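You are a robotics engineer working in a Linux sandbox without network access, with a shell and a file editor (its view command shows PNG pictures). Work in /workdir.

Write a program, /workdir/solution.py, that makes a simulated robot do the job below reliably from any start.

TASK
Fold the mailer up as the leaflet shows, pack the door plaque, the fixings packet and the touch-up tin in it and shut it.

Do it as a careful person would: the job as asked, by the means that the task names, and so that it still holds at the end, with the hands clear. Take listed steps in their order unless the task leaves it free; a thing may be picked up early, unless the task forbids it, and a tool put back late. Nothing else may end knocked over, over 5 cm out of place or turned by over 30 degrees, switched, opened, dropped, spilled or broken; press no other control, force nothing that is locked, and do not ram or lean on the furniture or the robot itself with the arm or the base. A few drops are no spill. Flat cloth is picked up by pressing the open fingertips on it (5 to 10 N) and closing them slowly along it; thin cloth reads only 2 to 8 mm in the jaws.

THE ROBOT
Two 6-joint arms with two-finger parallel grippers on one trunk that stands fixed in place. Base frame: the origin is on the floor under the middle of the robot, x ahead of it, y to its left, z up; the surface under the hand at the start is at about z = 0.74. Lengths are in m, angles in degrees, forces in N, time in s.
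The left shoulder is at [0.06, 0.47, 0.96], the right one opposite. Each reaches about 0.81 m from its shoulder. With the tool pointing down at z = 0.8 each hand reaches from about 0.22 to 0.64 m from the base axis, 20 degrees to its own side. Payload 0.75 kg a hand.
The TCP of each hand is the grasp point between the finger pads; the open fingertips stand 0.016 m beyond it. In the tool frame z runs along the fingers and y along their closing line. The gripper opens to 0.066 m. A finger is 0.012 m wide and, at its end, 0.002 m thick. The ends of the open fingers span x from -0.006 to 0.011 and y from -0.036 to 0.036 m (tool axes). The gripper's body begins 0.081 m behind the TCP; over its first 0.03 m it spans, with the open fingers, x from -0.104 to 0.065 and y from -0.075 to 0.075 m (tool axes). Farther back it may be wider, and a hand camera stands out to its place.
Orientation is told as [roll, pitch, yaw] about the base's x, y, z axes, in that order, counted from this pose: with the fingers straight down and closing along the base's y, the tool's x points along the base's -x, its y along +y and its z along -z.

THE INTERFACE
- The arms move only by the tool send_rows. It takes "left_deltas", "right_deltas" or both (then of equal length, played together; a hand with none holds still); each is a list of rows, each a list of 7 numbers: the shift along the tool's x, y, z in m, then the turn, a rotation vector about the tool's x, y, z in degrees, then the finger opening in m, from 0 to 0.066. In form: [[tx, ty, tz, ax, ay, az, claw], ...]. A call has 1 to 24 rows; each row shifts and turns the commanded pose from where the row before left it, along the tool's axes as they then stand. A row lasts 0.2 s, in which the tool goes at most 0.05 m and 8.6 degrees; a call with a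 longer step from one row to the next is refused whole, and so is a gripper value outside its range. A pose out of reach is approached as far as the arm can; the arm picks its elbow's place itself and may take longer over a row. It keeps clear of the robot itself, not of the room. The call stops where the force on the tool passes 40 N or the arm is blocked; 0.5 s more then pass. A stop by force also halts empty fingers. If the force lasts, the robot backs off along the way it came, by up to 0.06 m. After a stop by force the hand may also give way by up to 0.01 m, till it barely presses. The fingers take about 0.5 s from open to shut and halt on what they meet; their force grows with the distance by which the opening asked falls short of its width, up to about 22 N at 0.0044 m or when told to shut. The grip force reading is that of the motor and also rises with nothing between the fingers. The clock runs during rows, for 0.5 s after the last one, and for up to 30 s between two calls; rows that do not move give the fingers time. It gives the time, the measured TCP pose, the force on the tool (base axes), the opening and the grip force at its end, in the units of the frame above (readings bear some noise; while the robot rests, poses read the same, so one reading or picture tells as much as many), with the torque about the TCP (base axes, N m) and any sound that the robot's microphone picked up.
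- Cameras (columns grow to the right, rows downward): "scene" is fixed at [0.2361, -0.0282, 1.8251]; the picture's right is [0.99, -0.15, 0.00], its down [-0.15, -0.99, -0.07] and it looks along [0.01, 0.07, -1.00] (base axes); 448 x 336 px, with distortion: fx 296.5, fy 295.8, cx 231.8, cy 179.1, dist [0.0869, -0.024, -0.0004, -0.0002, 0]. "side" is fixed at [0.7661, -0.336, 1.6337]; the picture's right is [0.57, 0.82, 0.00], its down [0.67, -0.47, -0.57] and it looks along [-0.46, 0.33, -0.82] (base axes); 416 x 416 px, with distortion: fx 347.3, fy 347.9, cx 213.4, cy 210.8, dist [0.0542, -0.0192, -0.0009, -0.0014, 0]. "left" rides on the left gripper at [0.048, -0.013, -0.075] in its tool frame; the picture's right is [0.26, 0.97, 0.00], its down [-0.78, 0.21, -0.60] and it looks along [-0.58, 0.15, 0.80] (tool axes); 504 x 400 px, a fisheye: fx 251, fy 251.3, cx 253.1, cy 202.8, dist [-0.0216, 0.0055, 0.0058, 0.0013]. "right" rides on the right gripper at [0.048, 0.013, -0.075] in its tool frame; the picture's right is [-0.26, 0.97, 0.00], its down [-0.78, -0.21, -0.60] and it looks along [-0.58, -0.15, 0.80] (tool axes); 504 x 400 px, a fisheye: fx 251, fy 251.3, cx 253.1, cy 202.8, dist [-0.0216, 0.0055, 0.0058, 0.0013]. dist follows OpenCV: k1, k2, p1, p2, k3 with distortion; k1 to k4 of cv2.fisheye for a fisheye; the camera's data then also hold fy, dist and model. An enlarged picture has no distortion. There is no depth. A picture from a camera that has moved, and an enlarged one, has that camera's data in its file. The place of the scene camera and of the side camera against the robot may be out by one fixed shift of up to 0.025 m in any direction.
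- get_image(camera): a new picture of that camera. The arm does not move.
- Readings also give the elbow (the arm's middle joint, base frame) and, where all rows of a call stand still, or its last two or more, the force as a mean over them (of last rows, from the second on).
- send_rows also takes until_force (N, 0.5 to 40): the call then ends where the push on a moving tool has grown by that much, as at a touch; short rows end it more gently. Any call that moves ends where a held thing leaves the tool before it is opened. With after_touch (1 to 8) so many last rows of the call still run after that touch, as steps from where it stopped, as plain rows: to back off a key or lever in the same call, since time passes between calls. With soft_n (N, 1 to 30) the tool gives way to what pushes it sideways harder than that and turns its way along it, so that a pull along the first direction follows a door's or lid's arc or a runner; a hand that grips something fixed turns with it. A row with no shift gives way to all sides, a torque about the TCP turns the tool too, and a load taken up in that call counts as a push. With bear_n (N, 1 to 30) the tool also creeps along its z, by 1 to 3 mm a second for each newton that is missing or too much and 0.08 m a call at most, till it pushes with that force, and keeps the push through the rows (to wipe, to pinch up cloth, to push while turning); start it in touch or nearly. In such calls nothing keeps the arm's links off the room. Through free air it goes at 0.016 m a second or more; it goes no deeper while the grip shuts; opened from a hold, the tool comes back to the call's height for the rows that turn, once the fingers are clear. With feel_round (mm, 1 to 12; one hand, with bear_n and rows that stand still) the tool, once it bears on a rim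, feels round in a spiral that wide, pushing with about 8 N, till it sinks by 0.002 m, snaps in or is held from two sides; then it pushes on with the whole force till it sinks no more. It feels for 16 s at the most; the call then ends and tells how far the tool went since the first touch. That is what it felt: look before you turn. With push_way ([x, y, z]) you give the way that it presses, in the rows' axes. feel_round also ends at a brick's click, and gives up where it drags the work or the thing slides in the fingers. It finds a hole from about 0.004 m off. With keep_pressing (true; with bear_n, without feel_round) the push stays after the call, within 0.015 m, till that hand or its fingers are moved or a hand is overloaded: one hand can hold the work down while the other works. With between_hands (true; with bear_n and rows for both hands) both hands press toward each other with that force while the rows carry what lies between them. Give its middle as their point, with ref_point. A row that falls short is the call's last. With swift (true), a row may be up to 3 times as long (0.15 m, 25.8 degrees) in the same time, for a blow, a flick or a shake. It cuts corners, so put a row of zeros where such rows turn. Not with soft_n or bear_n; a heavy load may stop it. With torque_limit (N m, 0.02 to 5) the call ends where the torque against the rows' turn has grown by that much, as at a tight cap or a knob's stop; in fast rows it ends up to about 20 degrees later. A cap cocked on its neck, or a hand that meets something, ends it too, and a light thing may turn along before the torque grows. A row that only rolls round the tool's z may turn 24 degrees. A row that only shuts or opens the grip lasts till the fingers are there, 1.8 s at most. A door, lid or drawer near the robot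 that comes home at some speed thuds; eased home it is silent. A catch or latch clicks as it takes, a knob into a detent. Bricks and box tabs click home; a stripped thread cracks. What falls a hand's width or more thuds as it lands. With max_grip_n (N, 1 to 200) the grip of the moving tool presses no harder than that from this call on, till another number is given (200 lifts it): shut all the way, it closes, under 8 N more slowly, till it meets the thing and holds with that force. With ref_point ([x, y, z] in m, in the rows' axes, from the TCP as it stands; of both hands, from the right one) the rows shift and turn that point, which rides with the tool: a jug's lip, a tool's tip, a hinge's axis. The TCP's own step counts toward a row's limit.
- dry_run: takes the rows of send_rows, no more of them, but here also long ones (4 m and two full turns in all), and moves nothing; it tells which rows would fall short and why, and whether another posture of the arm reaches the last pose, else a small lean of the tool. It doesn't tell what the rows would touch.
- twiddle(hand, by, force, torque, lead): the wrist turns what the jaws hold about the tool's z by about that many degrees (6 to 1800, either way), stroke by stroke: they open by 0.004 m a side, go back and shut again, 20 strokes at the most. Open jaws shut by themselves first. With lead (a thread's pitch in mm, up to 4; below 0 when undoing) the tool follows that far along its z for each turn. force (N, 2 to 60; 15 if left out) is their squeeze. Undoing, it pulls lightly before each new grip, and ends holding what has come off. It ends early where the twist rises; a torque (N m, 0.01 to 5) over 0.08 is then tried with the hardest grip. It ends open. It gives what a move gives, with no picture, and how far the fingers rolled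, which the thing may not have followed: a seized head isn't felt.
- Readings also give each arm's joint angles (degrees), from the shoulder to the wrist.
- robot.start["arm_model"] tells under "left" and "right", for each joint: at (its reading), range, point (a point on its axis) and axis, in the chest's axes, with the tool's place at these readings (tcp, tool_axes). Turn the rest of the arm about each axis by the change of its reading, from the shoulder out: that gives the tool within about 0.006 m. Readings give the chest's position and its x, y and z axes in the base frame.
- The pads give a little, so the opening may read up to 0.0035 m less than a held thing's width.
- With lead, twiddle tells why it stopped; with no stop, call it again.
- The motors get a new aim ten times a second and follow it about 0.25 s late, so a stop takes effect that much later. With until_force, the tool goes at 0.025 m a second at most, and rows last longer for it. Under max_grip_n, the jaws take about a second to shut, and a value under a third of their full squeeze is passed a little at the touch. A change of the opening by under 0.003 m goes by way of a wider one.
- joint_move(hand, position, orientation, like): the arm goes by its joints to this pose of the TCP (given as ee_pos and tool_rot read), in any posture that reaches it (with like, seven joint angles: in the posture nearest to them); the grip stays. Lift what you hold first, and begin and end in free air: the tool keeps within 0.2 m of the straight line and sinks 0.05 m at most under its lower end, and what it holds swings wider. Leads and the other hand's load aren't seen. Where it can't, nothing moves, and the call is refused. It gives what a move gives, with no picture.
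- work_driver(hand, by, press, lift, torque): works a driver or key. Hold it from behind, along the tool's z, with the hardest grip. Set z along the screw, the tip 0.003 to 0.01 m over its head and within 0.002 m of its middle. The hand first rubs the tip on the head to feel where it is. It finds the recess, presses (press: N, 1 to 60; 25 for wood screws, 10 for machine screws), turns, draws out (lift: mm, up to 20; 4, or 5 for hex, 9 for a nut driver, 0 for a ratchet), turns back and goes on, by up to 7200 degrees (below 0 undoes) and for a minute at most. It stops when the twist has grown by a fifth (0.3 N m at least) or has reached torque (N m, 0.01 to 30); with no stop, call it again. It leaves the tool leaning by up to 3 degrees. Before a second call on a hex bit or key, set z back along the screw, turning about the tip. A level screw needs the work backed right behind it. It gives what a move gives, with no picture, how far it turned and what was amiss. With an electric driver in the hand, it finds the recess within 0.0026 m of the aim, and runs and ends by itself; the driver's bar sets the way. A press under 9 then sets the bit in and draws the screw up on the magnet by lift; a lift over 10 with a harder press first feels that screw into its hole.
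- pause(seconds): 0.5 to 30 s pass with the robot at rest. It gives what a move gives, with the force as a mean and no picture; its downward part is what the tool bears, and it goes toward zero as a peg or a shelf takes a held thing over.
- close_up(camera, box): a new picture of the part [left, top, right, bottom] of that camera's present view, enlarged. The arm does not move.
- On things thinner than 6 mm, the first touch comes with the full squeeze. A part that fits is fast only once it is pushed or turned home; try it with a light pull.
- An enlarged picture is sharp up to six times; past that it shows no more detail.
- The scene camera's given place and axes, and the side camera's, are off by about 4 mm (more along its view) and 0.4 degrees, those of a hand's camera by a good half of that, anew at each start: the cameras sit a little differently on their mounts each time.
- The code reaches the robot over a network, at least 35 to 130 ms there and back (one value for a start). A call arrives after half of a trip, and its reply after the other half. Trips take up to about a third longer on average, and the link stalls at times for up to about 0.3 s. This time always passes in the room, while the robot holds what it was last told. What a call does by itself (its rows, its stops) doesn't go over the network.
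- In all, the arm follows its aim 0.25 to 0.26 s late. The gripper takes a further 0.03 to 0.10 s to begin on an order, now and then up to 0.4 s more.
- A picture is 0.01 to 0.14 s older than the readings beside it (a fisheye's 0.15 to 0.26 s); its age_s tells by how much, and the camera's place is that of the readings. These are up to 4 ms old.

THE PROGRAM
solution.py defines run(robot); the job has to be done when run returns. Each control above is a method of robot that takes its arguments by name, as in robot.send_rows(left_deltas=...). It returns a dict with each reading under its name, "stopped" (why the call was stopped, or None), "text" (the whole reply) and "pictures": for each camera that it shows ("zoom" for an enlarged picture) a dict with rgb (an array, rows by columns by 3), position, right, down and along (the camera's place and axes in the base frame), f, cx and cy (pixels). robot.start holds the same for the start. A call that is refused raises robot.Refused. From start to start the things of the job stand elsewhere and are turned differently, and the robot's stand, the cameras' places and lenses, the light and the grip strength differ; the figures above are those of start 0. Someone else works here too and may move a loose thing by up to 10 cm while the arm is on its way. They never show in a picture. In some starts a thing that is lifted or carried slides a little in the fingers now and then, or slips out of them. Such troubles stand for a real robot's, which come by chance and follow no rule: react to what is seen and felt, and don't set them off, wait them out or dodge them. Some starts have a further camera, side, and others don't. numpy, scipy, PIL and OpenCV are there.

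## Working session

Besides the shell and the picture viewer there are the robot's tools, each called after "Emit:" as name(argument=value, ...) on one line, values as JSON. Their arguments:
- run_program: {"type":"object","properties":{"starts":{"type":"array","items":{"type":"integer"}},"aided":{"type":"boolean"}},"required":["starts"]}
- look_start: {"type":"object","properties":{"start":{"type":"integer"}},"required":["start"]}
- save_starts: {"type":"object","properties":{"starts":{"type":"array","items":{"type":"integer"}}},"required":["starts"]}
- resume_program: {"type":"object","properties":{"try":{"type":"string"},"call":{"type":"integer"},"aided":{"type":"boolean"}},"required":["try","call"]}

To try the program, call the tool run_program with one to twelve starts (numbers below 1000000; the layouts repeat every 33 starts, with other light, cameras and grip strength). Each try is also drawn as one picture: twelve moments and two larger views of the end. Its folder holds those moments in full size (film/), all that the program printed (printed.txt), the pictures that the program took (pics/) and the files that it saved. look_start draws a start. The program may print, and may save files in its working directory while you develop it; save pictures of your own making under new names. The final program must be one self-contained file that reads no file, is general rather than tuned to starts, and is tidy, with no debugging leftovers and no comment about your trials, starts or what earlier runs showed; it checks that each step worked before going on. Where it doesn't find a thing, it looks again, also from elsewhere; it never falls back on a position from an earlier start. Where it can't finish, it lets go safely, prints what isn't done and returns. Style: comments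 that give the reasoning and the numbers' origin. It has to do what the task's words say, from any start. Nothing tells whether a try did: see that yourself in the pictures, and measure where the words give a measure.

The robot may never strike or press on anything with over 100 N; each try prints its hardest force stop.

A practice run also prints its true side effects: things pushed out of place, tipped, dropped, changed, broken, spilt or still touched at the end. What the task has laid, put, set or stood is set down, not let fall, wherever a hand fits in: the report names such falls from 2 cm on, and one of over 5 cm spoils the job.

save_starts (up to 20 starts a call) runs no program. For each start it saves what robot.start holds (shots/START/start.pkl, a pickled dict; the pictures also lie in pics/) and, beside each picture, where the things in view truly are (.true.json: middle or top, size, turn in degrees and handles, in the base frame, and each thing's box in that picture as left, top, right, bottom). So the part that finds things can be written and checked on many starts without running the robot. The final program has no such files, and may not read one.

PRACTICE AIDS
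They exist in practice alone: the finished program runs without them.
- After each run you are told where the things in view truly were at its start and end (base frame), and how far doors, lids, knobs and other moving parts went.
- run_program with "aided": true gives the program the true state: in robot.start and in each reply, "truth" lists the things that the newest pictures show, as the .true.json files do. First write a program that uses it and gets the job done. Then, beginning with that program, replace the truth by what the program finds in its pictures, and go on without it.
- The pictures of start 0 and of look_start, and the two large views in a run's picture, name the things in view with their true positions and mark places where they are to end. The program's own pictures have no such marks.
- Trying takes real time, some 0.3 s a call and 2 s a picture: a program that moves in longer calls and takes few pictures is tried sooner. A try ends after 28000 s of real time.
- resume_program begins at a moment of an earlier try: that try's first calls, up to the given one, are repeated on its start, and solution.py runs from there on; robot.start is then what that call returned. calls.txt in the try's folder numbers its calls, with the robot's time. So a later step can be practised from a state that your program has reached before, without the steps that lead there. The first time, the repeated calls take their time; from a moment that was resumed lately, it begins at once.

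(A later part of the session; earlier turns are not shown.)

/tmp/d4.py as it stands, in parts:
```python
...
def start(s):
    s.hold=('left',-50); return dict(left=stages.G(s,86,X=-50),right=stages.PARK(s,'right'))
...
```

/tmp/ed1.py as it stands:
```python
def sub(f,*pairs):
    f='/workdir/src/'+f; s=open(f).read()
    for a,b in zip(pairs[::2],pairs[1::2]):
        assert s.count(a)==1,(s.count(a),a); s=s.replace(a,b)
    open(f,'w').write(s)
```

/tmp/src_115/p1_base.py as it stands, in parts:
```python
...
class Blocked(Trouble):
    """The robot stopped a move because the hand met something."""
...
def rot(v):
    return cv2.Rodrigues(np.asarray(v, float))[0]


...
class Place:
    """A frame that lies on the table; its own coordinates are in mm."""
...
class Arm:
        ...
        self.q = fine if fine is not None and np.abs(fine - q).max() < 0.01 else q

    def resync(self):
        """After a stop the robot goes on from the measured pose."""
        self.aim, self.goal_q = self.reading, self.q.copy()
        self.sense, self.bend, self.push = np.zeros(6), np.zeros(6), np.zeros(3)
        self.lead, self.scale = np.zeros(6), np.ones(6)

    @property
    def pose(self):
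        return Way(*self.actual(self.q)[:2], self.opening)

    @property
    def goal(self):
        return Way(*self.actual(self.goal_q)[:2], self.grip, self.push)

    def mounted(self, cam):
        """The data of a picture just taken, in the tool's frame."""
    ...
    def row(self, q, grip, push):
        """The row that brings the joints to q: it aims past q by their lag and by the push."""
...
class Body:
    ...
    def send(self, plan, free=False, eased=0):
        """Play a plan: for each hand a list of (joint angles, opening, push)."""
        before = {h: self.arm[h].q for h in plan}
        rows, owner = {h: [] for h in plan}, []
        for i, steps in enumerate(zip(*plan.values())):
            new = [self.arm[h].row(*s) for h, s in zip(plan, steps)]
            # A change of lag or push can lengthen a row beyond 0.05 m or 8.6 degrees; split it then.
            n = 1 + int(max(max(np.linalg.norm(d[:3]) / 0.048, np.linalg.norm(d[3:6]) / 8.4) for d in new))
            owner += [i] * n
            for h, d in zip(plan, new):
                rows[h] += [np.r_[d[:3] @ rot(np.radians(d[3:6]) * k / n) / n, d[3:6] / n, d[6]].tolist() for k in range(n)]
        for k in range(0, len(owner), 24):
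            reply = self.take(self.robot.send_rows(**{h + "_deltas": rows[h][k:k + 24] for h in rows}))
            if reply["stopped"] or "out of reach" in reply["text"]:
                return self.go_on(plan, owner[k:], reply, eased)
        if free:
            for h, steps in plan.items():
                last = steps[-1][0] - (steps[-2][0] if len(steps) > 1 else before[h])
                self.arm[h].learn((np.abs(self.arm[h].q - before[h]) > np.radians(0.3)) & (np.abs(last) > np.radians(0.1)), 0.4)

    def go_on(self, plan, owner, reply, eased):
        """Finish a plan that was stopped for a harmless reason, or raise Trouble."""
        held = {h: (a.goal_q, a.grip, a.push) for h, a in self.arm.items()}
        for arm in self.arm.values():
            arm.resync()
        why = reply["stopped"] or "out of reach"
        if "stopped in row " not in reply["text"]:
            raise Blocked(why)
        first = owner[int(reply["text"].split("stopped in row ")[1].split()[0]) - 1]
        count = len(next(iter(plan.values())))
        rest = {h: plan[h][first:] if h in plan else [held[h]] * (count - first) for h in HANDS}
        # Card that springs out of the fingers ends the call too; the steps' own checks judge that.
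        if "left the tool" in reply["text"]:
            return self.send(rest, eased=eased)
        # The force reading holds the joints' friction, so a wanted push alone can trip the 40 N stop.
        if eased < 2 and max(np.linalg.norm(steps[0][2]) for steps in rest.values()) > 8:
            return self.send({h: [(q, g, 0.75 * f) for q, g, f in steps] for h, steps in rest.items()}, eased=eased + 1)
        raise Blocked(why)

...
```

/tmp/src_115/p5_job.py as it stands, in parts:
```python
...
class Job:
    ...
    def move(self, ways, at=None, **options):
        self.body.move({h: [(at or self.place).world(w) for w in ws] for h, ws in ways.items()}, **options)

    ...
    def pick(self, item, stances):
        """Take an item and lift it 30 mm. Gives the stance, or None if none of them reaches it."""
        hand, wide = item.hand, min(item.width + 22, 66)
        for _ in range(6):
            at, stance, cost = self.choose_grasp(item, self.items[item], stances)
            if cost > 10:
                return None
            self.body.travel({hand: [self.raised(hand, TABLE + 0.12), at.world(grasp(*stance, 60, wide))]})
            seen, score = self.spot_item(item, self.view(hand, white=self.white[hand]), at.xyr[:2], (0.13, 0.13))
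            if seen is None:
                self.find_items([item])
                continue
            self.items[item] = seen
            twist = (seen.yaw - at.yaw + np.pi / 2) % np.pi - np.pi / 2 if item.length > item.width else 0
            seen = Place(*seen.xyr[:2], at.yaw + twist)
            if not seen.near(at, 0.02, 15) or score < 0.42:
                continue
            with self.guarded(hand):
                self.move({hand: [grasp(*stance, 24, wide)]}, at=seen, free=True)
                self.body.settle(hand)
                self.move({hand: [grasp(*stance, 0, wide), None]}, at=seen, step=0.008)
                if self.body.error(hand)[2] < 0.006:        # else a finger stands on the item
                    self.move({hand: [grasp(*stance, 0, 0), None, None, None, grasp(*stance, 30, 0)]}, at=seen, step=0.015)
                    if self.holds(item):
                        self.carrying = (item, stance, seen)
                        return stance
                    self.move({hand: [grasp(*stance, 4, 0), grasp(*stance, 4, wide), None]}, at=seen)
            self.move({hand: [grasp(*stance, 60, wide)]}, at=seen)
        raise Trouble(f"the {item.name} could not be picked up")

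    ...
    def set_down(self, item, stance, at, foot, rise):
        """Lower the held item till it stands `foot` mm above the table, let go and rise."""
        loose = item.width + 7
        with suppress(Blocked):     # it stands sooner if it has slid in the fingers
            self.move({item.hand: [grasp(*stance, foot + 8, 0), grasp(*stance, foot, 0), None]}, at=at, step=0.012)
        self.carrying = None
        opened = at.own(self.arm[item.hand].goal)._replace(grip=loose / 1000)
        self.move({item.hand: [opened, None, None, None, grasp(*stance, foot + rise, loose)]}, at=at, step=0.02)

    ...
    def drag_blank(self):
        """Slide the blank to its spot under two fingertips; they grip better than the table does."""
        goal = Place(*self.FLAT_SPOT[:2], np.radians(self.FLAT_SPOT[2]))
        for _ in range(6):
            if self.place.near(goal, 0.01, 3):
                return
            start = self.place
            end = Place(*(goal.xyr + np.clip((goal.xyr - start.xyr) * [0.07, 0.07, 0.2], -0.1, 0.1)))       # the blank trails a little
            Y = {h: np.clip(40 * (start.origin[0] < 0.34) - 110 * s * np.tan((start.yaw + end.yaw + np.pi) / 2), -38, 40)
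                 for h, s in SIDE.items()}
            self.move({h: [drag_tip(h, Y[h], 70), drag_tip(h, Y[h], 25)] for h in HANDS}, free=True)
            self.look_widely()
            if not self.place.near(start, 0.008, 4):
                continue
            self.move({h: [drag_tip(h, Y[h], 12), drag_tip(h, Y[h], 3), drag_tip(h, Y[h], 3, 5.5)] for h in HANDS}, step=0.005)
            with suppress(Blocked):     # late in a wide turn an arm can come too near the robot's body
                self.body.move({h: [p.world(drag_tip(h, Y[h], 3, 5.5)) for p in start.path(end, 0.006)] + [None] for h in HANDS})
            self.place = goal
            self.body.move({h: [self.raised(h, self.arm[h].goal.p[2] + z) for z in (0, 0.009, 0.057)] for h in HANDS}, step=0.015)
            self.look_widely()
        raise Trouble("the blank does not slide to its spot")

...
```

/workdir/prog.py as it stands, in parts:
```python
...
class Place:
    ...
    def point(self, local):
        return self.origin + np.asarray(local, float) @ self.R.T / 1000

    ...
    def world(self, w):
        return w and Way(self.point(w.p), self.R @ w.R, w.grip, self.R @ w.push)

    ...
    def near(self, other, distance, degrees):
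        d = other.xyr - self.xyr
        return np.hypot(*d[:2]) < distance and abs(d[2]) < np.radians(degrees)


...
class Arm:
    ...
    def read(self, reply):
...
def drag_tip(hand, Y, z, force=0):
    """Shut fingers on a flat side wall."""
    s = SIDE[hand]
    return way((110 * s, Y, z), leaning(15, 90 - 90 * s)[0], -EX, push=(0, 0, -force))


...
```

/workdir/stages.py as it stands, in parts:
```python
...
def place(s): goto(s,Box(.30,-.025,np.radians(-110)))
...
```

Emit:
run_program(starts=[1001,129], aided=true)

```text
start 1001: the program ran to its end; ended at 145 s after 102 calls; force stops 0; side effects: none; picture: runs/117_start1001/film.png
truly, at the start (base frame, m): mailer middle [0.345, -0.019, 0.741], turned -53.0 degrees; door plaque middle [0.494, 0.315, 0.748], turned 75.0 degrees; mailer inside top [0.348, -0.017, 0.743], turned -53.0 degrees; fixings packet middle [0.593, -0.265, 0.748], turned -158.0 degrees; touch-up tin middle [0.377, -0.338, 0.748], turned -39.0 degrees; mailer left back ear middle [0.344, 0.123, 0.741], turned to 0.0 degrees (shut 90.0, open 0.0); mailer left outer wall middle [0.268, 0.081, 0.741], turned to -0.0 degrees (shut 90.0, open 0.0); mailer back wall middle [0.414, 0.033, 0.741], turned to -0.0 degrees (shut 90.0, open 0.0); mailer left wall top middle [0.247, 0.109, 0.741], turned to 0.0 degrees (shut 90.0, open 0.0); mailer left lid wing middle [0.417, 0.169, 0.741], turned to 0.0 degrees (shut 90.0, open 0.0); mailer left inner wall middle [0.225, 0.137, 0.741], turned to 0.0 degrees (shut 90.0, open 0.0); mailer lid middle [0.481, 0.084, 0.741], turned to -0.0 degrees (shut 90.0, open 0.0); mailer left front ear middle [0.208, 0.02, 0.741], turned to -0.0 degrees (shut 90.0, open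 0.0); mailer front wall middle [0.276, -0.072, 0.741], turned to 0.0 degrees (shut 90.0, open 0.0); mailer right front ear middle [0.346, -0.162, 0.741], turned to -0.0 degrees (shut 90.0, open 0.0); mailer right back ear middle [0.481, -0.058, 0.741], turned to 0.0 degrees (shut 90.0, open 0.0)
truly, at the end (base frame, m): mailer middle [0.316, -0.035, 0.742], turned -103.0 degrees; door plaque middle [0.302, 0.36, 0.748], turned -150.0 degrees; mailer inside top [0.32, -0.036, 0.743], turned -103.0 degrees; fixings packet middle [0.502, -0.358, 0.748], turned -120.0 degrees; touch-up tin middle [0.391, -0.44, 0.748], turned -57.0 degrees; mailer left outer wall middle [0.343, 0.088, 0.741], turned to -0.0 degrees (shut 90.0, open 0.0); mailer right outer wall middle [0.288, -0.158, 0.741], turned to -0.0 degrees (shut 90.0, open 0.0); mailer left wall top middle [0.351, 0.123, 0.742], turned to 0.3 degrees (shut 90.0, open 0.0); mailer right wall top middle [0.28, -0.193, 0.742], turned to 0.1 degrees (shut 90.0, open 0.0); mailer left inner wall middle [0.359, 0.157, 0.742], turned to -0.0 degrees (shut 90.0, open 0.0); mailer left back ear middle [0.424, 0.057, 0.742], turned to 0.1 degrees (shut 90.0, open 0.0); mailer right back ear middle [0.374, -0.165, 0.742], turned to 0.0 degrees (shut 90.0, open 0.0); mailer right inner wall middle [0.273, -0.227, 0.742], turned to 0.0 degrees (shut 90.0, open 0.0); mailer right front ear middle [0.208, -0.128, 0.742], turned to 0.0 degrees (shut 90.0, open 0.0); mailer left front ear middle [0.258, 0.095, 0.742], turned to 0.1 degrees (shut 90.0, open 0.0); mailer back wall middle [0.4, -0.054, 0.741], turned to -0.0 degrees (shut 90.0, open 0.0)
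truly, parts that move: mailer left back ear turns from 90 (shut) to 0 (open) degrees: 0 at the start, 0 to 0.1 on the way, 0.1 at the end; mailer left outer wall turns from 90 (shut) to 0 (open) degrees: -0 at the start, -0 to -0 on the way, -0 at the end; mailer back wall turns from 90 (shut) to 0 (open) degrees: -0 at the start, -0 to -0 on the way, -0 at the end; mailer left wall top turns from 90 (shut) to 0 (open) degrees: 0 at the start, 0 to 0.3 on the way, 0.3 at the end; mailer left lid wing turns from 90 (shut) to 0 (open) degrees: 0 at the start, 0 to 0 on the way, 0 at the end; mailer left inner wall turns from 90 (shut) to 0 (open) degrees: 0 at the start, 0 to 0 on the way, -0 at the end; mailer lid turns from 90 (shut) to 0 (open) degrees: -0 at the start, -0 to -0 on the way, -0 at the end; mailer left front ear turns from 90 (shut) to 0 (open) degrees: -0 at the start, -0 to 0.1 on the way, 0.1 at the end
FAILED in drag_blank: Trouble('the blank does not slide to its spot')

start 129: the program ran to its end; ended at 118 s after 85 calls; force stops 0; side effects: none; picture: runs/117_start129/film.png
truly, at the start (base frame, m): mailer middle [0.356, -0.012, 0.741], turned -80.0 degrees; door plaque middle [0.379, 0.424, 0.748], turned 151.0 degrees; mailer inside top [0.36, -0.011, 0.743], turned -80.0 degrees; fixings packet middle [0.566, -0.168, 0.748], turned -155.0 degrees; touch-up tin middle [0.46, -0.358, 0.748], turned 175.0 degrees; mailer right inner wall middle [0.39, -0.206, 0.741], turned to 0.0 degrees (shut 90.0, open 0.0); mailer right wall top middle [0.384, -0.171, 0.741], turned to 0.0 degrees (shut 90.0, open 0.0); mailer right outer wall middle [0.378, -0.136, 0.741], turned to -0.0 degrees (shut 90.0, open 0.0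); mailer left outer wall middle [0.335, 0.113, 0.741], turned to -0.0 degrees (shut 90.0, open 0.0); mailer left wall top middle [0.329, 0.148, 0.741], turned to 0.0 degrees (shut 90.0, open 0.0); mailer right back ear middle [0.459, -0.109, 0.741], turned to 0.0 degrees (shut 90.0, open 0.0); mailer left inner wall middle [0.323, 0.183, 0.741], turned to 0.0 degrees (shut 90.0, open 0.0); mailer left back ear middle [0.421, 0.115, 0.741], turned to 0.0 degrees (shut 90.0, open 0.0); mailer left front ear middle [0.253, 0.086, 0.741], turned to -0.0 degrees (shut 90.0, open 0.0); mailer right front ear middle [0.292, -0.138, 0.741], turned to -0.0 degrees (shut 90.0, open 0.0); mailer back wall middle [0.442, 0.003, 0.741], turned to -0.0 degrees (shut 90.0, open 0.0)
truly, at the end (base frame, m): mailer middle [0.309, -0.026, 0.742], turned -109.0 degrees; door plaque middle [0.302, 0.362, 0.748], turned 89.0 degrees; mailer inside top [0.313, -0.027, 0.743], turned -109.0 degrees; fixings packet middle [0.397, -0.439, 0.748], turned -120.0 degrees; touch-up tin middle [0.505, -0.36, 0.748], turned 155.0 degrees; mailer left outer wall middle [0.35, 0.094, 0.742], turned to -0.0 degrees (shut 90.0, open 0.0); mailer left wall top middle [0.361, 0.128, 0.742], turned to 0.2 degrees (shut 90.0, open 0.0); mailer right outer wall middle [0.269, -0.145, 0.742], turned to 0.0 degrees (shut 90.0, open 0.0); mailer right back ear middle [0.353, -0.161, 0.742], turned to 0.0 degrees (shut 90.0, open 0.0); mailer right wall top middle [0.257, -0.179, 0.742], turned to 0.3 degrees (shut 90.0, open 0.0); mailer left inner wall middle [0.372, 0.161, 0.742], turned to -0.0 degrees (shut 90.0, open 0.0); mailer left back ear middle [0.426, 0.055, 0.742], turned to 0.1 degrees (shut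 90.0, open 0.0); mailer left front ear middle [0.265, 0.109, 0.742], turned to 0.1 degrees (shut 90.0, open 0.0); mailer right inner wall middle [0.246, -0.212, 0.742], turned to -0.0 degrees (shut 90.0, open 0.0); mailer right front ear middle [0.192, -0.106, 0.742], turned to 0.0 degrees (shut 90.0, open 0.0); mailer back wall middle [0.391, -0.054, 0.742], turned to 0.0 degrees (shut 90.0, open 0.0)
truly, parts that move: mailer right inner wall turns from 90 (shut) to 0 (open) degrees: 0 at the start, 0 to 0 on the way, -0 at the end; mailer right wall top turns from 90 (shut) to 0 (open) degrees: 0 at the start, 0 to 0.3 on the way, 0.3 at the end; mailer right outer wall turns from 90 (shut) to 0 (open) degrees: -0 at the start, -0 to -0 on the way, 0 at the end; mailer left outer wall turns from 90 (shut) to 0 (open) degrees: -0 at the start, -0 to -0 on the way, -0 at the end; mailer left wall top turns from 90 (shut) to 0 (open) degrees: 0 at the start, 0 to 0.3 on the way, 0.2 at the end; mailer right back ear turns from 90 (shut) to 0 (open) degrees: 0 at the start, 0 to 0 on the way, 0 at the end; mailer left inner wall turns from 90 (shut) to 0 (open) degrees: 0 at the start, 0 to 0 on the way, -0 at the end; mailer left back ear turns from 90 (shut) to 0 (open) degrees: 0 at the start, 0 to 0.1 on the way, 0.1 at the end
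ok
```

```bash
cd /workdir; for r in runs/117_start*; do grep -E "drag_blank" $r/log.txt | cut -c1-190 | head -24; done
```

```text
    drag_blank:1491 89s L[-109.6   14.    27.5] e[0,3,3] g0.1 F[4,1,5] R[109.5 -10.5  24.1] e[0,0,-1] g0.0 F[-1,5,5] back=-0  [345,-19]-53.0
#10 drag_blank:1492 89s moved[0,0,0] err[-0.2  0.   0. ]  sh0.97/119 sh0.97/119
    drag_blank:1495 92s L[-109.7   12.8    3. ] e[0,2,0] g0.1 F[-2,0,16] R[109.9 -11.3   2.8] e[0,0,0] g0.0 F[0,-8,14] back=0  [345,-19]-53.0
    drag_blank:1497 97s L[-80.2  54.8   3. ] e[-16,-6,0] g0.1 F[-18,-3,18] R[  40.1 -130.3    3.1] e[24,15,0] g0.0 F[-2,14,-5] back=0  [340,-33]-80.0
    drag_blank:1497 99s L[-68.1  58.5   2.8] e[-3,-3,0] g0.1 F[-20,-4,18] R[  20.7 -142.8    2.8] e[4,2,0] g0.0 F[-4,13,-3] back=0  [338,-40]-86.0
    drag_blank:1499 101s L[-109.3   18.1   59.1] e[-2,-1,-1] g0.1 F[0,-2,-9] R[110.8 -21.7  61.7] e[1,3,2] g0.0 F[3,1,-10] back=0  [339,-40]-86.0
#11 drag_blank:1500 101s moved[1,41,24] err[-0.4 -0.4  0. ]  sh0.07/-41 sh1.00/143
    drag_blank:1491 103s L[-110.    20.2   25.9] e[0,0,1] g0.1 F[3,3,6] R[112.5  39.1  25.5] e[2,-1,0] g0.0 F[1,-1,5] back=0  [339,-40]-86.0
#12 drag_blank:1492 103s moved[0,0,0] err[-0.6 -0.4  0. ]  sh0.99/129 sh0.99/129
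    drag_blank:1495 106s L[-110.7   18.2    3. ] e[-1,-2,0] g0.1 F[-5,-4,17] R[110.7  38.8   2.5] e[1,-1,0] g0.0 F[6,-11,14] back=0  [339,-40]-86.0
    drag_blank:1497 109s L[-105.7   25.5    3. ] e[0,-5,0] g0.1 F[-15,-13,15] R[ 99.8 -53.4   2.8] e[2,4,0] g0.0 F[-8,10,-5]   [332,-42]-93.0
    drag_blank:1499 111s L[-109.6   24.8   58.7] e[-1,-1,-1] g0.1 F[0,-2,-9] R[114.2  30.5  61.2] e[1,3,1] g0.0 F[1,0,-10]   [332,-42]-93.0
#13 drag_blank:1500 111s moved[5,36,17] err[-0.7 -0.3  0. ]  sh1.00/138 sh1.00/139
    drag_blank:1491 113s L[-110.    14.2   25. ] e[0,0,0] g0.1 F[3,3,5] R[112.   38.6  25.2] e[2,-1,0] g0.0 F[-1,-1,5] back=0  [332,-42]-93.0
#14 drag_blank:1492 113s moved[1,0,0] err[-0.7 -0.4 -0. ]  sh1.00/132 sh1.00/132
    drag_blank:1495 115s L[-110.   14.    3.] e[0,0,0] g0.1 F[3,3,16] R[112.8  39.1   2.3] e[3,-1,-1] g0.0 F[9,-10,16] back=0  [332,-41]-93.0
    drag_blank:1497 118s L[-112.4   13.8    2.8] e[1,-2,0] g0.1 F[-11,-13,16] R[103.4 -31.5   2.8] e[2,4,0] g0.0 F[-9,8,-6]   [326,-38]-96.0
    drag_blank:1499 120s L[-111.4   16.9   60. ] e[-2,-1,0] g0.1 F[-1,-2,-9] R[113.2  32.8  60.5] e[1,2,1] g0.0 F[2,-1,-11]   [326,-38]-96.0
#15 drag_blank:1500 120s moved[4,29,13] err[-0.6 -0.3  0. ]  sh1.00/130 sh1.00/132
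    drag_blank:1491 122s L[-110.1   11.2   25. ] e[0,0,0] g0.1 F[2,3,6] R[110.5  40.3  24.3] e[1,0,-1] g0.0 F[1,-2,6] back=0  [326,-38]-96.0
#16 drag_blank:1492 122s moved[1,0,0] err[-0.6 -0.3  0. ]  sh0.99/123 sh0.99/123
    drag_blank:1495 124s L[-109.9    9.9    2.8] e[0,-1,0] g0.1 F[-6,-5,15] R[109.9  40.4   2.6] e[0,0,0] g0.0 F[-4,3,12] back=0  [326,-39]-96.0
    drag_blank:1497 126s L[-111.2   10.     2.9] e[2,-2,0] g0.1 F[-10,-12,13] R[107.8 -17.3   2.9] e[2,3,0] g0.0 F[-11,8,-6] back=0  [321,-37]-99.0
    drag_blank:1499 128s L[-111.2   13.5   60.3] e[-2,-1,0] g0.1 F[1,-1,-8] R[114.9  35.4  60.7] e[3,2,1] g0.0 F[3,1,-10] back=-0  [321,-37]-99.0
    drag_blank:1491 88s L[-109.8  -15.7   25.5] e[0,0,1] g0.0 F[3,2,6] R[113.4  17.2  23. ] e[3,2,-2] g0.0 F[-3,2,5] back=-0  [356,-12]-80.0
#10 drag_blank:1492 88s moved[0,0,0] err[ 0.  -0.1  0.1]  sh0.98/126 sh0.98/126
    drag_blank:1495 90s L[-109.9  -16.6    3.6] e[0,-1,1] g0.0 F[0,2,12] R[113.5  17.1   3.1] e[3,1,0] g0.0 F[7,-12,18] back=0  [356,-12]-80.0
    drag_blank:1497 94s L[-99.2  -8.3   3.8] e[-2,-1,1] g0.0 F[-14,-9,15] R[ 102.9 -103.7    3.6] e[3,5,1] g0.0 F[-7,10,-2]   [325,-26]-101.0
    drag_blank:1499 96s L[-112.9   -5.6   60.1] e[-4,2,0] g0.0 F[2,4,-8] R[105.9   4.4  64.4] e[-7,3,4] g0.0 F[1,0,-10]   [325,-26]-101.0
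#11 drag_blank:1500 96s moved[-5,22,9] err[ 0.1 -0.3  0.1]  sh0.99/121 sh0.99/121
    drag_blank:1491 98s L[-110.6    5.6   24.2] e[-1,-2,-1] g0.0 F[1,0,6] R[110.6  41.7  24.5] e[1,2,0] g0.0 F[-2,1,4] back=-0  [325,-26]-101.0
#12 drag_blank:1492 98s moved[0,0,0] err[-0.1  0.  -0. ]  sh1.00/118 sh1.00/118
    drag_blank:1495 100s L[-111.     5.3    3.6] e[-1,-2,1] g0.0 F[2,4,16] R[111.3  41.6   3.1] e[1,2,0] g0.0 F[-2,2,14] back=0  [325,-26]-101.0
    drag_blank:1497 102s L[-107.7    5.2    3.6] e[-2,2,1] g0.0 F[-12,-11,15] R[118.8  -0.9   3.5] e[2,4,1] g0.0 F[-10,10,-4] back=0  [317,-26]-105.0
    drag_blank:1499 104s L[-111.5    9.5   59.4] e[-2,0,-1] g0.0 F[-1,-1,-9] R[106.4  38.7  65.3] e[-5,3,5] g0.0 F[2,1,-10] back=0  [317,-26]-105.0
#13 drag_blank:1500 104s moved[-1,14,4] err[-0.1 -0.2  0. ]  sh0.96/107 sh0.96/107
    drag_blank:1491 106s L[-109.4   -0.    25.7] e[1,-4,1] g0.0 F[1,5,5] R[111.4  40.4  26.5] e[1,0,2] g0.0 F[-2,1,5] back=0  [317,-26]-105.0
#14 drag_blank:1492 106s moved[0,0,0] err[-0.5 -0.2 -0. ]  sh0.94/111 sh0.94/111
    drag_blank:1495 108s L[-108.2    0.7    3.6] e[2,-3,1] g0.0 F[-1,-3,19] R[113.8  39.4   3. ] e[4,-1,0] g0.0 F[4,-2,23] back=0  [317,-26]-105.0
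    drag_blank:1497 109s L[-108.5   -0.8    3.7] e[0,1,1] g0.0 F[-6,-6,14] R[113.3  20.6   3.6] e[0,6,1] g0.0 F[-10,8,-3] back=0  [313,-25]-107.0
    drag_blank:1499 111s L[-111.1    5.5   60.8] e[-1,1,1] g0.0 F[-1,-2,-9] R[105.6  42.5  64.2] e[-5,5,4] g0.0 F[1,0,-10] back=-0  [313,-24]-107.0
#15 drag_blank:1500 111s moved[-1,10,3] err[-0.  -0.1  0.1]  sh0.96/109 sh0.96/109
    drag_blank:1491 112s L[-110.3   -0.2   24.9] e[0,-3,0] g0.0 F[2,3,5] R[110.6  43.   22.5] e[1,3,-3] g0.0 F[-3,1,6] back=-0  [313,-24]-107.0
#16 drag_blank:1492 112s moved[0,0,0] err[-0.3 -0.1 -0. ]  sh0.94/111 sh0.94/111
    drag_blank:1495 115s L[-110.9   -1.7    3.7] e[-1,-4,1] g0.0 F[-5,-6,18] R[110.6  42.9   3.1] e[1,3,0] g0.0 F[2,2,15] back=0  [313,-25]-107.0
    drag_blank:1497 116s L[-109.    -1.2    3.5] e[-1,0,0] g0.0 F[-12,-15,16] R[115.5  26.4   3.6] e[2,4,1] g0.0 F[-9,8,-3] back=0  [309,-26]-109.0
    drag_blank:1499 118s L[-111.8    5.    59.8] e[-2,2,0] g0.0 F[-1,-2,-9] R[106.   41.5  64.4] e[-4,3,4] g0.0 F[0,0,-9] back=0  [309,-26]-109.0
#17 drag_blank:1500 118s moved[1,7,1] err[-0.  -0.1  0. ]  sh0.97/108 sh0.97/108
```

```bash
cd /workdir; python3 - <<'E'
exec(open('/tmp/ed1.py').read())
sub('p5_job.py',
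'''        for _ in range(6):
            if self.place.near(goal, 0.01, 3):''','''        for _ in range(9):
            if self.place.near(goal, 0.01, 3):''',
'''            self.move({h: [drag_tip(h, Y[h], 12), drag_tip(h, Y[h], 3), drag_tip(h, Y[h], 3, 5.5)] for h in HANDS}, step=0.005)
''','''            # The finger with the shorter way presses less, or it would pin the blank and the other would slip.
            far = {h: np.linalg.norm(end.point(drag_tip(h, Y[h], 3).p) - start.point(drag_tip(h, Y[h], 3).p)) for h in HANDS}
            pressed = {h: drag_tip(h, Y[h], 3, 2.5 + 5.5 * far[h] / max(far.values())) for h in HANDS}
            self.move({h: [drag_tip(h, Y[h], 12), drag_tip(h, Y[h], 3), pressed[h]] for h in HANDS}, step=0.005)
''',
'p.world(drag_tip(h, Y[h], 3, 5.5)) for p','p.world(pressed[h]) for p')
E
grep "== clear" runs/117*/log.txt; tools/go.sh "use_truth=False,first='clear_table',resume='117_start1001',last='drag_blank',verbose='drag_blank',keys='back'"
```

```text
runs/117_start1001/log.txt:== clear_table 62
runs/117_start129/log.txt:== clear_table 61
```

Emit:
resume_program(try="117_start1001", call=62, aided=true)

```text
start 1001: the program ran to its end; ended at 150 s after 43 calls; force stops 0; side effects: none; picture: runs/118_start1001/film.png
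truly, at the start (base frame, m): mailer middle [0.345, -0.019, 0.741], turned -53.0 degrees; door plaque middle [0.494, 0.315, 0.748], turned 75.0 degrees; mailer inside top [0.348, -0.017, 0.743], turned -53.0 degrees; fixings packet middle [0.593, -0.265, 0.748], turned -158.0 degrees; touch-up tin middle [0.377, -0.338, 0.748], turned -39.0 degrees; mailer left back ear middle [0.344, 0.123, 0.741], turned to 0.0 degrees (shut 90.0, open 0.0); mailer left outer wall middle [0.268, 0.081, 0.741], turned to -0.0 degrees (shut 90.0, open 0.0); mailer back wall middle [0.414, 0.033, 0.741], turned to -0.0 degrees (shut 90.0, open 0.0); mailer left wall top middle [0.247, 0.109, 0.741], turned to 0.0 degrees (shut 90.0, open 0.0); mailer left lid wing middle [0.417, 0.169, 0.741], turned to 0.0 degrees (shut 90.0, open 0.0); mailer left inner wall middle [0.225, 0.137, 0.741], turned to 0.0 degrees (shut 90.0, open 0.0); mailer lid middle [0.481, 0.084, 0.741], turned to -0.0 degrees (shut 90.0, open 0.0); mailer left front ear middle [0.208, 0.02, 0.741], turned to -0.0 degrees (shut 90.0, open 0.0); mailer front wall middle [0.276, -0.072, 0.741], turned to 0.0 degrees (shut 90.0, open 0.0); mailer right front ear middle [0.346, -0.162, 0.741], turned to -0.0 degrees (shut 90.0, open 0.0); mailer right back ear middle [0.481, -0.058, 0.741], turned to 0.0 degrees (shut 90.0, open 0.0)
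truly, at the end (base frame, m): mailer middle [0.306, -0.027, 0.742], turned -107.0 degrees; door plaque middle [0.302, 0.36, 0.748], turned -150.0 degrees; mailer inside top [0.31, -0.028, 0.743], turned -107.0 degrees; fixings packet middle [0.502, -0.358, 0.748], turned -120.0 degrees; touch-up tin middle [0.391, -0.44, 0.748], turned -57.0 degrees; mailer left outer wall middle [0.343, 0.094, 0.741], turned to -0.0 degrees (shut 90.0, open 0.0); mailer left wall top middle [0.353, 0.128, 0.742], turned to 0.8 degrees (shut 90.0, open 0.0); mailer right outer wall middle [0.269, -0.147, 0.742], turned to -0.0 degrees (shut 90.0, open 0.0); mailer right wall top middle [0.259, -0.182, 0.742], turned to 0.2 degrees (shut 90.0, open 0.0); mailer left inner wall middle [0.364, 0.162, 0.742], turned to -0.0 degrees (shut 90.0, open 0.0); mailer right back ear middle [0.354, -0.161, 0.742], turned to 0.1 degrees (shut 90.0, open 0.0); mailer left back ear middle [0.421, 0.057, 0.742], turned to 0.1 degrees (shut 90.0, open 0.0); mailer left front ear middle [0.258, 0.107, 0.742], turned to 0.1 degrees (shut 90.0, open 0.0); mailer right inner wall middle [0.248, -0.215, 0.742], turned to 0.0 degrees (shut 90.0, open 0.0); mailer right front ear middle [0.191, -0.111, 0.742], turned to 0.0 degrees (shut 90.0, open 0.0); mailer back wall middle [0.389, -0.052, 0.741], turned to 0.0 degrees (shut 90.0, open 0.0)
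truly, parts that move: mailer left back ear turns from 90 (shut) to 0 (open) degrees: 0 at the start, 0 to 0.1 on the way, 0.1 at the end; mailer left outer wall turns from 90 (shut) to 0 (open) degrees: -0 at the start, -0.1 to -0 on the way, -0 at the end; mailer back wall turns from 90 (shut) to 0 (open) degrees: -0 at the start, -0 to -0 on the way, 0 at the end; mailer left wall top turns from 90 (shut) to 0 (open) degrees: 0 at the start, 0 to 0.9 on the way, 0.8 at the end; mailer left lid wing turns from 90 (shut) to 0 (open) degrees: 0 at the start, 0 to 0 on the way, 0 at the end; mailer left inner wall turns from 90 (shut) to 0 (open) degrees: 0 at the start, 0 to 0 on the way, -0 at the end; mailer lid turns from 90 (shut) to 0 (open) degrees: -0 at the start, -0 to -0 on the way, -0 at the end; mailer left front ear turns from 90 (shut) to 0 (open) degrees: -0 at the start, -0 to 0.1 on the way, 0.1 at the end
ok
```

```bash
cd /workdir; for r in runs/118_*; do grep -E "drag_blank" $r/log.txt | cut -c1-190 | head -24; done
```

```text
    drag_blank:1491 89s L[-109.6   13.9   28. ] e[0,3,3] g0.0 F[5,0,5] R[109.4 -10.8  24. ] e[-1,0,-1] g0.0 F[0,5,4] back=-0  [345,-19]-53.0
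#10 drag_blank:1492 89s moved[0,0,0] err[-0.2  0.   0. ]  sh0.97/119 sh0.97/119
    drag_blank:1498 92s L[-109.5   12.1    3.1] e[0,1,0] g0.0 F[-4,2,13] R[109.9 -11.    3. ] e[0,0,0] g0.0 F[0,-2,17] back=0  [345,-19]-53.0
    drag_blank:1500 97s L[-79.4  55.5   3.1] e[-15,-6,0] g0.0 F[-19,-3,15] R[  40.7 -130.7    2.8] e[24,14,0] g0.0 F[-1,15,-2] back=0  [330,-33]-86.0
   >> drag_blank:1500 98.8 ["right hand out of reach, approached as far as the arm can: row 4 (row 4: the arm would meet the robot's body; "]
    drag_blank:1500 99s L[-68.2  59.2   3.1] e[-3,-2,0] g0.0 F[-20,-3,17] R[  23.1 -141.9    3. ] e[6,3,0] g0.0 F[-1,9,-2] back=0  [327,-38]-92.0
    drag_blank:1502 101s L[-112.4   13.6   44.4] e[-5,-1,-16] g0.0 F[1,1,-9] R[114.2 -18.   62.7] e[3,0,3] g0.0 F[2,0,-11] back=0  [326,-36]-92.0
#11 drag_blank:1503 101s moved[1,28,18] err[-0.4 -0.3  0. ]  sh0.14/-30 sh1.00/146
    drag_blank:1491 103s L[-113.6   15.     8.6] e[-3,0,-16] g0.0 F[3,3,6] R[111.9  37.1  26.9] e[2,-3,2] g0.0 F[-2,1,6] back=0  [326,-36]-92.0
#12 drag_blank:1492 103s moved[0,0,0] err[-0.7 -0.3 -0. ]  sh0.99/130 sh0.99/130
    drag_blank:1498 105s L[-111.4   15.1    2.6] e[-1,0,0] g0.0 F[-7,-7,30] R[113.3  36.    2.1] e[3,-4,-1] g0.0 F[6,-6,18] back=0  [328,-38]-92.0
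    drag_blank:1500 108s L[-105.5   23.1    2.9] e[2,-2,0] g0.0 F[-17,-19,25] R[111.  -31.    2.6] e[4,0,0] g0.0 F[-9,10,-4]   [323,-41]-98.0
    drag_blank:1502 110s L[-114.7   19.    43.7] e[-5,0,-16] g0.0 F[-1,-3,-9] R[116.   30.7  62.6] e[4,-1,3] g0.0 F[2,1,-10] back=-0  [325,-40]-99.0
#13 drag_blank:1503 110s moved[5,28,11] err[-0.7 -0.8 -0. ]  sh1.00/130 sh1.00/130
    drag_blank:1491 112s L[-116.2    6.7   11. ] e[-6,-2,-14] g0.0 F[3,4,4] R[115.2  35.9  23.6] e[5,-4,-1] g0.0 F[4,-2,6] back=-0  [325,-40]-99.0
#14 drag_blank:1492 112s moved[1,1,0] err[-0.7 -0.4 -0.1]  sh0.99/122 sh0.99/122
    drag_blank:1498 115s L[-113.5    8.6    2.6] e[-3,0,0] g0.0 F[-12,-11,30] R[115.5  34.5   2. ] e[5,-5,-1] g0.0 F[8,-5,21] back=0  [326,-41]-99.0
    drag_blank:1500 117s L[-113.5    9.     3.1] e[2,3,0] g0.0 F[-7,-12,18] R[109.8 -15.2   2.6] e[4,-1,0] g0.0 F[-12,8,-6]   [323,-40]-101.0
    drag_blank:1502 119s L[-114.6    9.9   44.6] e[-4,-1,-15] g0.0 F[2,2,-9] R[114.4  32.9  61.7] e[3,-1,2] g0.0 F[2,-1,-11] back=-0  [322,-37]-101.0
#15 drag_blank:1503 119s moved[4,25,9] err[-0.7 -0.6 -0. ]  sh1.00/122 sh1.00/122
    drag_blank:1491 121s L[-115.4    6.1   12.8] e[-5,-1,-12] g0.0 F[3,2,5] R[112.9  36.5  23.7] e[3,-3,-1] g0.0 F[2,-1,6] back=-0  [322,-37]-101.0
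#16 drag_blank:1492 121s moved[1,1,0] err[-0.7 -0.3 -0. ]  sh1.00/118 sh1.00/118
    drag_blank:1498 123s L[-113.3    7.6    2.7] e[-3,0,0] g0.0 F[-7,-6,26] R[112.1  37.5   2.4] e[2,-2,-1] g0.0 F[-2,2,18] back=0  [325,-41]-101.0
    drag_blank:1500 125s L[-113.     7.1    3. ] e[1,5,0] g0.0 F[-5,-8,14] R[112.5  -7.3   2.9] e[4,-1,0] g0.0 F[-10,7,-4]   [321,-40]-103.0
```

```bash
cd /workdir; grep -h "out of reach" runs/11[0-8]_*/log.txt | cut -c1-120 | sed 's/ [0-9.]* \[/ [/' | sort | uniq -c | sort -rn | head; grep -l "out of reach" runs/11[0-8]_*/log.txt; python3 - <<'E'
exec(open('/tmp/ed1.py').read())
sub('p1_base.py',
'''        before = {h: self.arm[h].q for h in plan}
        rows, owner = {h: [] for h in plan}, []
        for i, steps in enumerate(zip(*plan.values())):
            new = [self.arm[h].row(*s) for h, s in zip(plan, steps)]
            # A change of lag or push can lengthen a row beyond 0.05 m or 8.6 degrees; split it then.
            n = 1 + int(max(max(np.linalg.norm(d[:3]) / 0.048, np.linalg.norm(d[3:6]) / 8.4) for d in new))
''','''        before = {h: self.arm[h].q for h in plan}
        rows, owner, aims = {h: [] for h in plan}, [], []
        for i, steps in enumerate(zip(*plan.values())):
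            last = {h: arm.aim for h, arm in self.arm.items()}
            new = [self.arm[h].row(*s) for h, s in zip(plan, steps)]
            # A change of lag or push can lengthen a row beyond 0.05 m or 8.6 degrees; split it then.
            n = 1 + int(max(max(np.linalg.norm(d[:3]) / 0.048, np.linalg.norm(d[3:6]) / 8.4) for d in new))
''') if 0 else None
E
sed -n '/def send/,/def error/p' src/p1_base.py | head -5
```

```text
      1 FAILED Blocked('out of reach')
      1    >> drag_blank:1500 ["right hand out of reach, approached as far as the arm can: row 4 (row 4: the arm would meet
      1    >> drag_blank:1480 ["right hand out of reach, approached as far as the arm can: row 4 (row 4: the arm would mee
      1    >> drag_blank:1476 ["right hand out of reach, approached as far as the arm can: row 6 (row 6: the arm would mee
runs/111_start77/log.txt
runs/112_start77/log.txt
runs/118_start1001/log.txt
    def send(self, plan, free=False, eased=0):
        """Play a plan: for each hand a list of (joint angles, opening, push)."""
        before = {h: self.arm[h].q for h in plan}
        rows, owner = {h: [] for h in plan}, []
        for i, steps in enumerate(zip(*plan.values())):
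```

```bash
cd /workdir; python3 - <<'E'
exec(open('/tmp/ed1.py').read())
sub('p1_base.py',
'''    @property
    def pose(self):''','''    def take_back(self, rows):
        """These last rows were not sent, so the robot keeps the aim that it had before them."""
        p, R = self.aim
        for d in rows[::-1]:
            R = R @ rot(-np.radians(d[3:6]))
            p = p - R @ d[:3]
        self.resync()
        self.aim = (p, R)

    @property
    def pose(self):''',
'''            if reply["stopped"] or "out of reach" in reply["text"]:
                return self.go_on(plan, owner[k:], reply, eased)
''','''            if reply["stopped"]:
                return self.go_on(plan, owner[k:], reply, eased)
            if "out of reach" in reply["text"]:
                for h in plan:
                    self.arm[h].take_back(rows[h][k + 24:])
                    if f"{h} hand out of reach" in reply["text"]:
                        self.arm[h].resync()
                raise Blocked("a pose is out of reach")
''',
'''        why = reply["stopped"] or "out of reach"
        if "stopped in row " not in reply["text"]:
            raise Blocked(why)
''','''        if "stopped in row " not in reply["text"]:
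            raise Blocked(reply["stopped"])
''',
'''eased=eased + 1)
        raise Blocked(why)''','''eased=eased + 1)
        raise Blocked(reply["stopped"])''')
sub('p5_job.py',
'''            end = Place(*(goal.xyr + np.clip((goal.xyr - start.xyr) * [0.07, 0.07, 0.2], -0.1, 0.1)))       # the blank trails a little
''','''            end = Place(*(goal.xyr + np.clip((goal.xyr - start.xyr) * [0.07, 0.07, 0.2], -0.1, 0.1)))       # the blank trails a little
            end = Place(*end.xyr[:2], np.clip(end.yaw, start.yaw - 0.85, start.yaw + 0.85))      # a wider turn ends too near the robot's body
''',
'2.5 + 5.5 * far[h] / max(far.values())','1 + 10 * far[h] / max(far.values())',
'''            with suppress(Blocked):     # late in a wide turn an arm can come too near the robot's body
''','''            with suppress(Blocked):
''')
E
tools/go.sh "use_truth=False,first='clear_table',resume='117_start1001',last='drag_blank',verbose='drag_blank',keys='back'"
```

```text
(no output)
```

Emit:
resume_program(try="117_start1001", call=62, aided=true)

```text
start 1001: the program ran to its end; ended at 119 s after 18 calls; force stops 0; side effects: none; picture: runs/119_start1001/film.png
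truly, at the start (base frame, m): mailer middle [0.345, -0.019, 0.741], turned -53.0 degrees; door plaque middle [0.494, 0.315, 0.748], turned 75.0 degrees; mailer inside top [0.348, -0.017, 0.743], turned -53.0 degrees; fixings packet middle [0.593, -0.265, 0.748], turned -158.0 degrees; touch-up tin middle [0.377, -0.338, 0.748], turned -39.0 degrees; mailer left back ear middle [0.344, 0.123, 0.741], turned to 0.0 degrees (shut 90.0, open 0.0); mailer left outer wall middle [0.268, 0.081, 0.741], turned to -0.0 degrees (shut 90.0, open 0.0); mailer back wall middle [0.414, 0.033, 0.741], turned to -0.0 degrees (shut 90.0, open 0.0); mailer left wall top middle [0.247, 0.109, 0.741], turned to 0.0 degrees (shut 90.0, open 0.0); mailer left lid wing middle [0.417, 0.169, 0.741], turned to 0.0 degrees (shut 90.0, open 0.0); mailer left inner wall middle [0.225, 0.137, 0.741], turned to 0.0 degrees (shut 90.0, open 0.0); mailer lid middle [0.481, 0.084, 0.741], turned to -0.0 degrees (shut 90.0, open 0.0); mailer left front ear middle [0.208, 0.02, 0.741], turned to -0.0 degrees (shut 90.0, open 0.0); mailer front wall middle [0.276, -0.072, 0.741], turned to 0.0 degrees (shut 90.0, open 0.0); mailer right front ear middle [0.346, -0.162, 0.741], turned to -0.0 degrees (shut 90.0, open 0.0); mailer right back ear middle [0.481, -0.058, 0.741], turned to 0.0 degrees (shut 90.0, open 0.0)
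truly, at the end (base frame, m): mailer middle [0.306, -0.031, 0.742], turned -108.0 degrees; door plaque middle [0.302, 0.36, 0.748], turned -150.0 degrees; mailer inside top [0.31, -0.032, 0.743], turned -108.0 degrees; fixings packet middle [0.502, -0.358, 0.748], turned -120.0 degrees; touch-up tin middle [0.391, -0.44, 0.748], turned -57.0 degrees; mailer left outer wall middle [0.344, 0.089, 0.741], turned to -0.0 degrees (shut 90.0, open 0.0); mailer right outer wall middle [0.268, -0.151, 0.742], turned to 0.0 degrees (shut 90.0, open 0.0); mailer left wall top middle [0.355, 0.123, 0.742], turned to 0.6 degrees (shut 90.0, open 0.0); mailer right back ear middle [0.352, -0.165, 0.742], turned to 0.1 degrees (shut 90.0, open 0.0); mailer right wall top middle [0.257, -0.185, 0.742], turned to 0.2 degrees (shut 90.0, open 0.0); mailer left inner wall middle [0.366, 0.157, 0.742], turned to -0.0 degrees (shut 90.0, open 0.0); mailer left back ear middle [0.422, 0.051, 0.742], turned to 0.1 degrees (shut 90.0, open 0.0); mailer right inner wall middle [0.246, -0.219, 0.742], turned to -0.0 degrees (shut 90.0, open 0.0); mailer left front ear middle [0.26, 0.103, 0.742], turned to 0.1 degrees (shut 90.0, open 0.0); mailer right front ear middle [0.19, -0.114, 0.742], turned to 0.1 degrees (shut 90.0, open 0.0); mailer back wall middle [0.388, -0.057, 0.741], turned to -0.0 degrees (shut 90.0, open 0.0)
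truly, parts that move: mailer left back ear turns from 90 (shut) to 0 (open) degrees: 0 at the start, 0 to 0.1 on the way, 0.1 at the end; mailer left outer wall turns from 90 (shut) to 0 (open) degrees: -0 at the start, -0 to -0 on the way, -0 at the end; mailer back wall turns from 90 (shut) to 0 (open) degrees: -0 at the start, -0 to -0 on the way, -0 at the end; mailer left wall top turns from 90 (shut) to 0 (open) degrees: 0 at the start, 0 to 0.6 on the way, 0.6 at the end; mailer left lid wing turns from 90 (shut) to 0 (open) degrees: 0 at the start, 0 to 0 on the way, 0 at the end; mailer left inner wall turns from 90 (shut) to 0 (open) degrees: 0 at the start, 0 to 0 on the way, -0 at the end; mailer lid turns from 90 (shut) to 0 (open) degrees: -0 at the start, -0 to -0 on the way, -0 at the end; mailer left front ear turns from 90 (shut) to 0 (open) degrees: -0 at the start, -0 to 0.1 on the way, 0.1 at the end
ok
```

```bash
cd /workdir; for r in runs/119_*; do grep -E "drag_blank" $r/log.txt | cut -c1-190 | head -24; done
```

```text
    drag_blank:1506 90s L[-109.6   27.    27.3] e[0,2,2] g0.0 F[5,0,6] R[110.6 -24.4  24.2] e[1,0,-1] g0.0 F[0,5,5] back=-0  [345,-19]-53.0
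#10 drag_blank:1507 90s moved[0,0,0] err[-0.1  0.1  0.1]  sh0.95/123 sh0.95/123
    drag_blank:1513 92s L[-108.8   26.8    3. ] e[1,2,0] g0.0 F[-3,2,10] R[109.3 -27.    2.7] e[-1,-2,0] g0.0 F[-1,5,24] back=0  [346,-18]-52.0
    drag_blank:1515 97s L[-80.2  55.4   3.1] e[-2,-2,0] g0.0 F[-19,-2,14] R[  36.6 -139.1    2.7] e[7,1,0] g0.0 F[1,13,3] back=0  [322,-32]-84.0
    drag_blank:1517 100s L[-114.1    6.1   60.7] e[-3,0,1] g0.0 F[0,0,-9] R[114.7  -8.5  60.4] e[1,3,0] g0.0 F[3,1,-10] back=-0  [321,-32]-84.0
#11 drag_blank:1518 100s moved[-1,22,25] err[-0.3 -0.3  0.1]  sh0.09/-35 sh1.00/142
    drag_blank:1506 102s L[-110.7   21.7   25.6] e[-1,1,1] g0.0 F[4,2,5] R[111.4  37.8  24.6] e[1,-2,0] g0.0 F[4,-6,5] back=-0  [321,-32]-84.0
#12 drag_blank:1507 102s moved[0,0,0] err[-0.4 -0.2  0.1]  sh0.99/128 sh0.99/128
    drag_blank:1513 105s L[-109.9   22.1    3. ] e[0,1,0] g0.0 F[-2,-1,14] R[111.6  40.4   2.5] e[2,0,0] g0.0 F[3,-6,19] back=0  [322,-32]-84.0
    drag_blank:1515 109s L[-94.5  49.    2.8] e[-1,-3,0] g0.0 F[-16,-13,16] R[108.6 -37.9   2.5] e[3,5,0] g0.0 F[-6,9,1] back=0  [310,-33]-104.0
    drag_blank:1517 111s L[-109.3   30.4   60.2] e[-2,1,0] g0.0 F[2,4,-8] R[112.9  31.8  61.5] e[0,3,2] g0.0 F[2,-1,-10] back=0  [310,-33]-104.0
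#13 drag_blank:1518 111s moved[4,12,6] err[-0.8 -0.4  0. ]  sh1.00/122 sh1.00/122
    drag_blank:1506 113s L[-111.2    4.    22.9] e[-1,-1,-2] g0.0 F[2,3,5] R[109.6  41.3  26.1] e[0,1,1] g0.0 F[3,-1,5] back=0  [310,-33]-104.0
#14 drag_blank:1507 113s moved[1,0,0] err[-0.8 -0.2 -0.1]  sh1.00/118 sh1.00/118
    drag_blank:1513 115s L[-111.2    1.7    3.2] e[-1,-3,0] g0.0 F[-7,-10,14] R[109.7  41.9   2.6] e[0,2,0] g0.0 F[-2,2,13] back=0  [310,-34]-104.0
    drag_blank:1515 117s L[-112.    4.    3.] e[1,-2,0] g0.0 F[-9,-15,10] R[111.2  22.1   2.6] e[2,7,0] g0.0 F[-11,10,0] back=0  [306,-31]-108.0
    drag_blank:1517 119s L[-112.9    7.1   60. ] e[-3,1,0] g0.0 F[-2,-1,-9] R[111.3  38.3  61.1] e[1,1,1] g0.0 F[2,-1,-11] back=-0  [306,-31]-108.0
#15 drag_blank:1518 119s moved[4,7,2] err[-0.8 -0.4 -0.1]  sh0.97/106 sh0.97/106
== drag_blank 80
```

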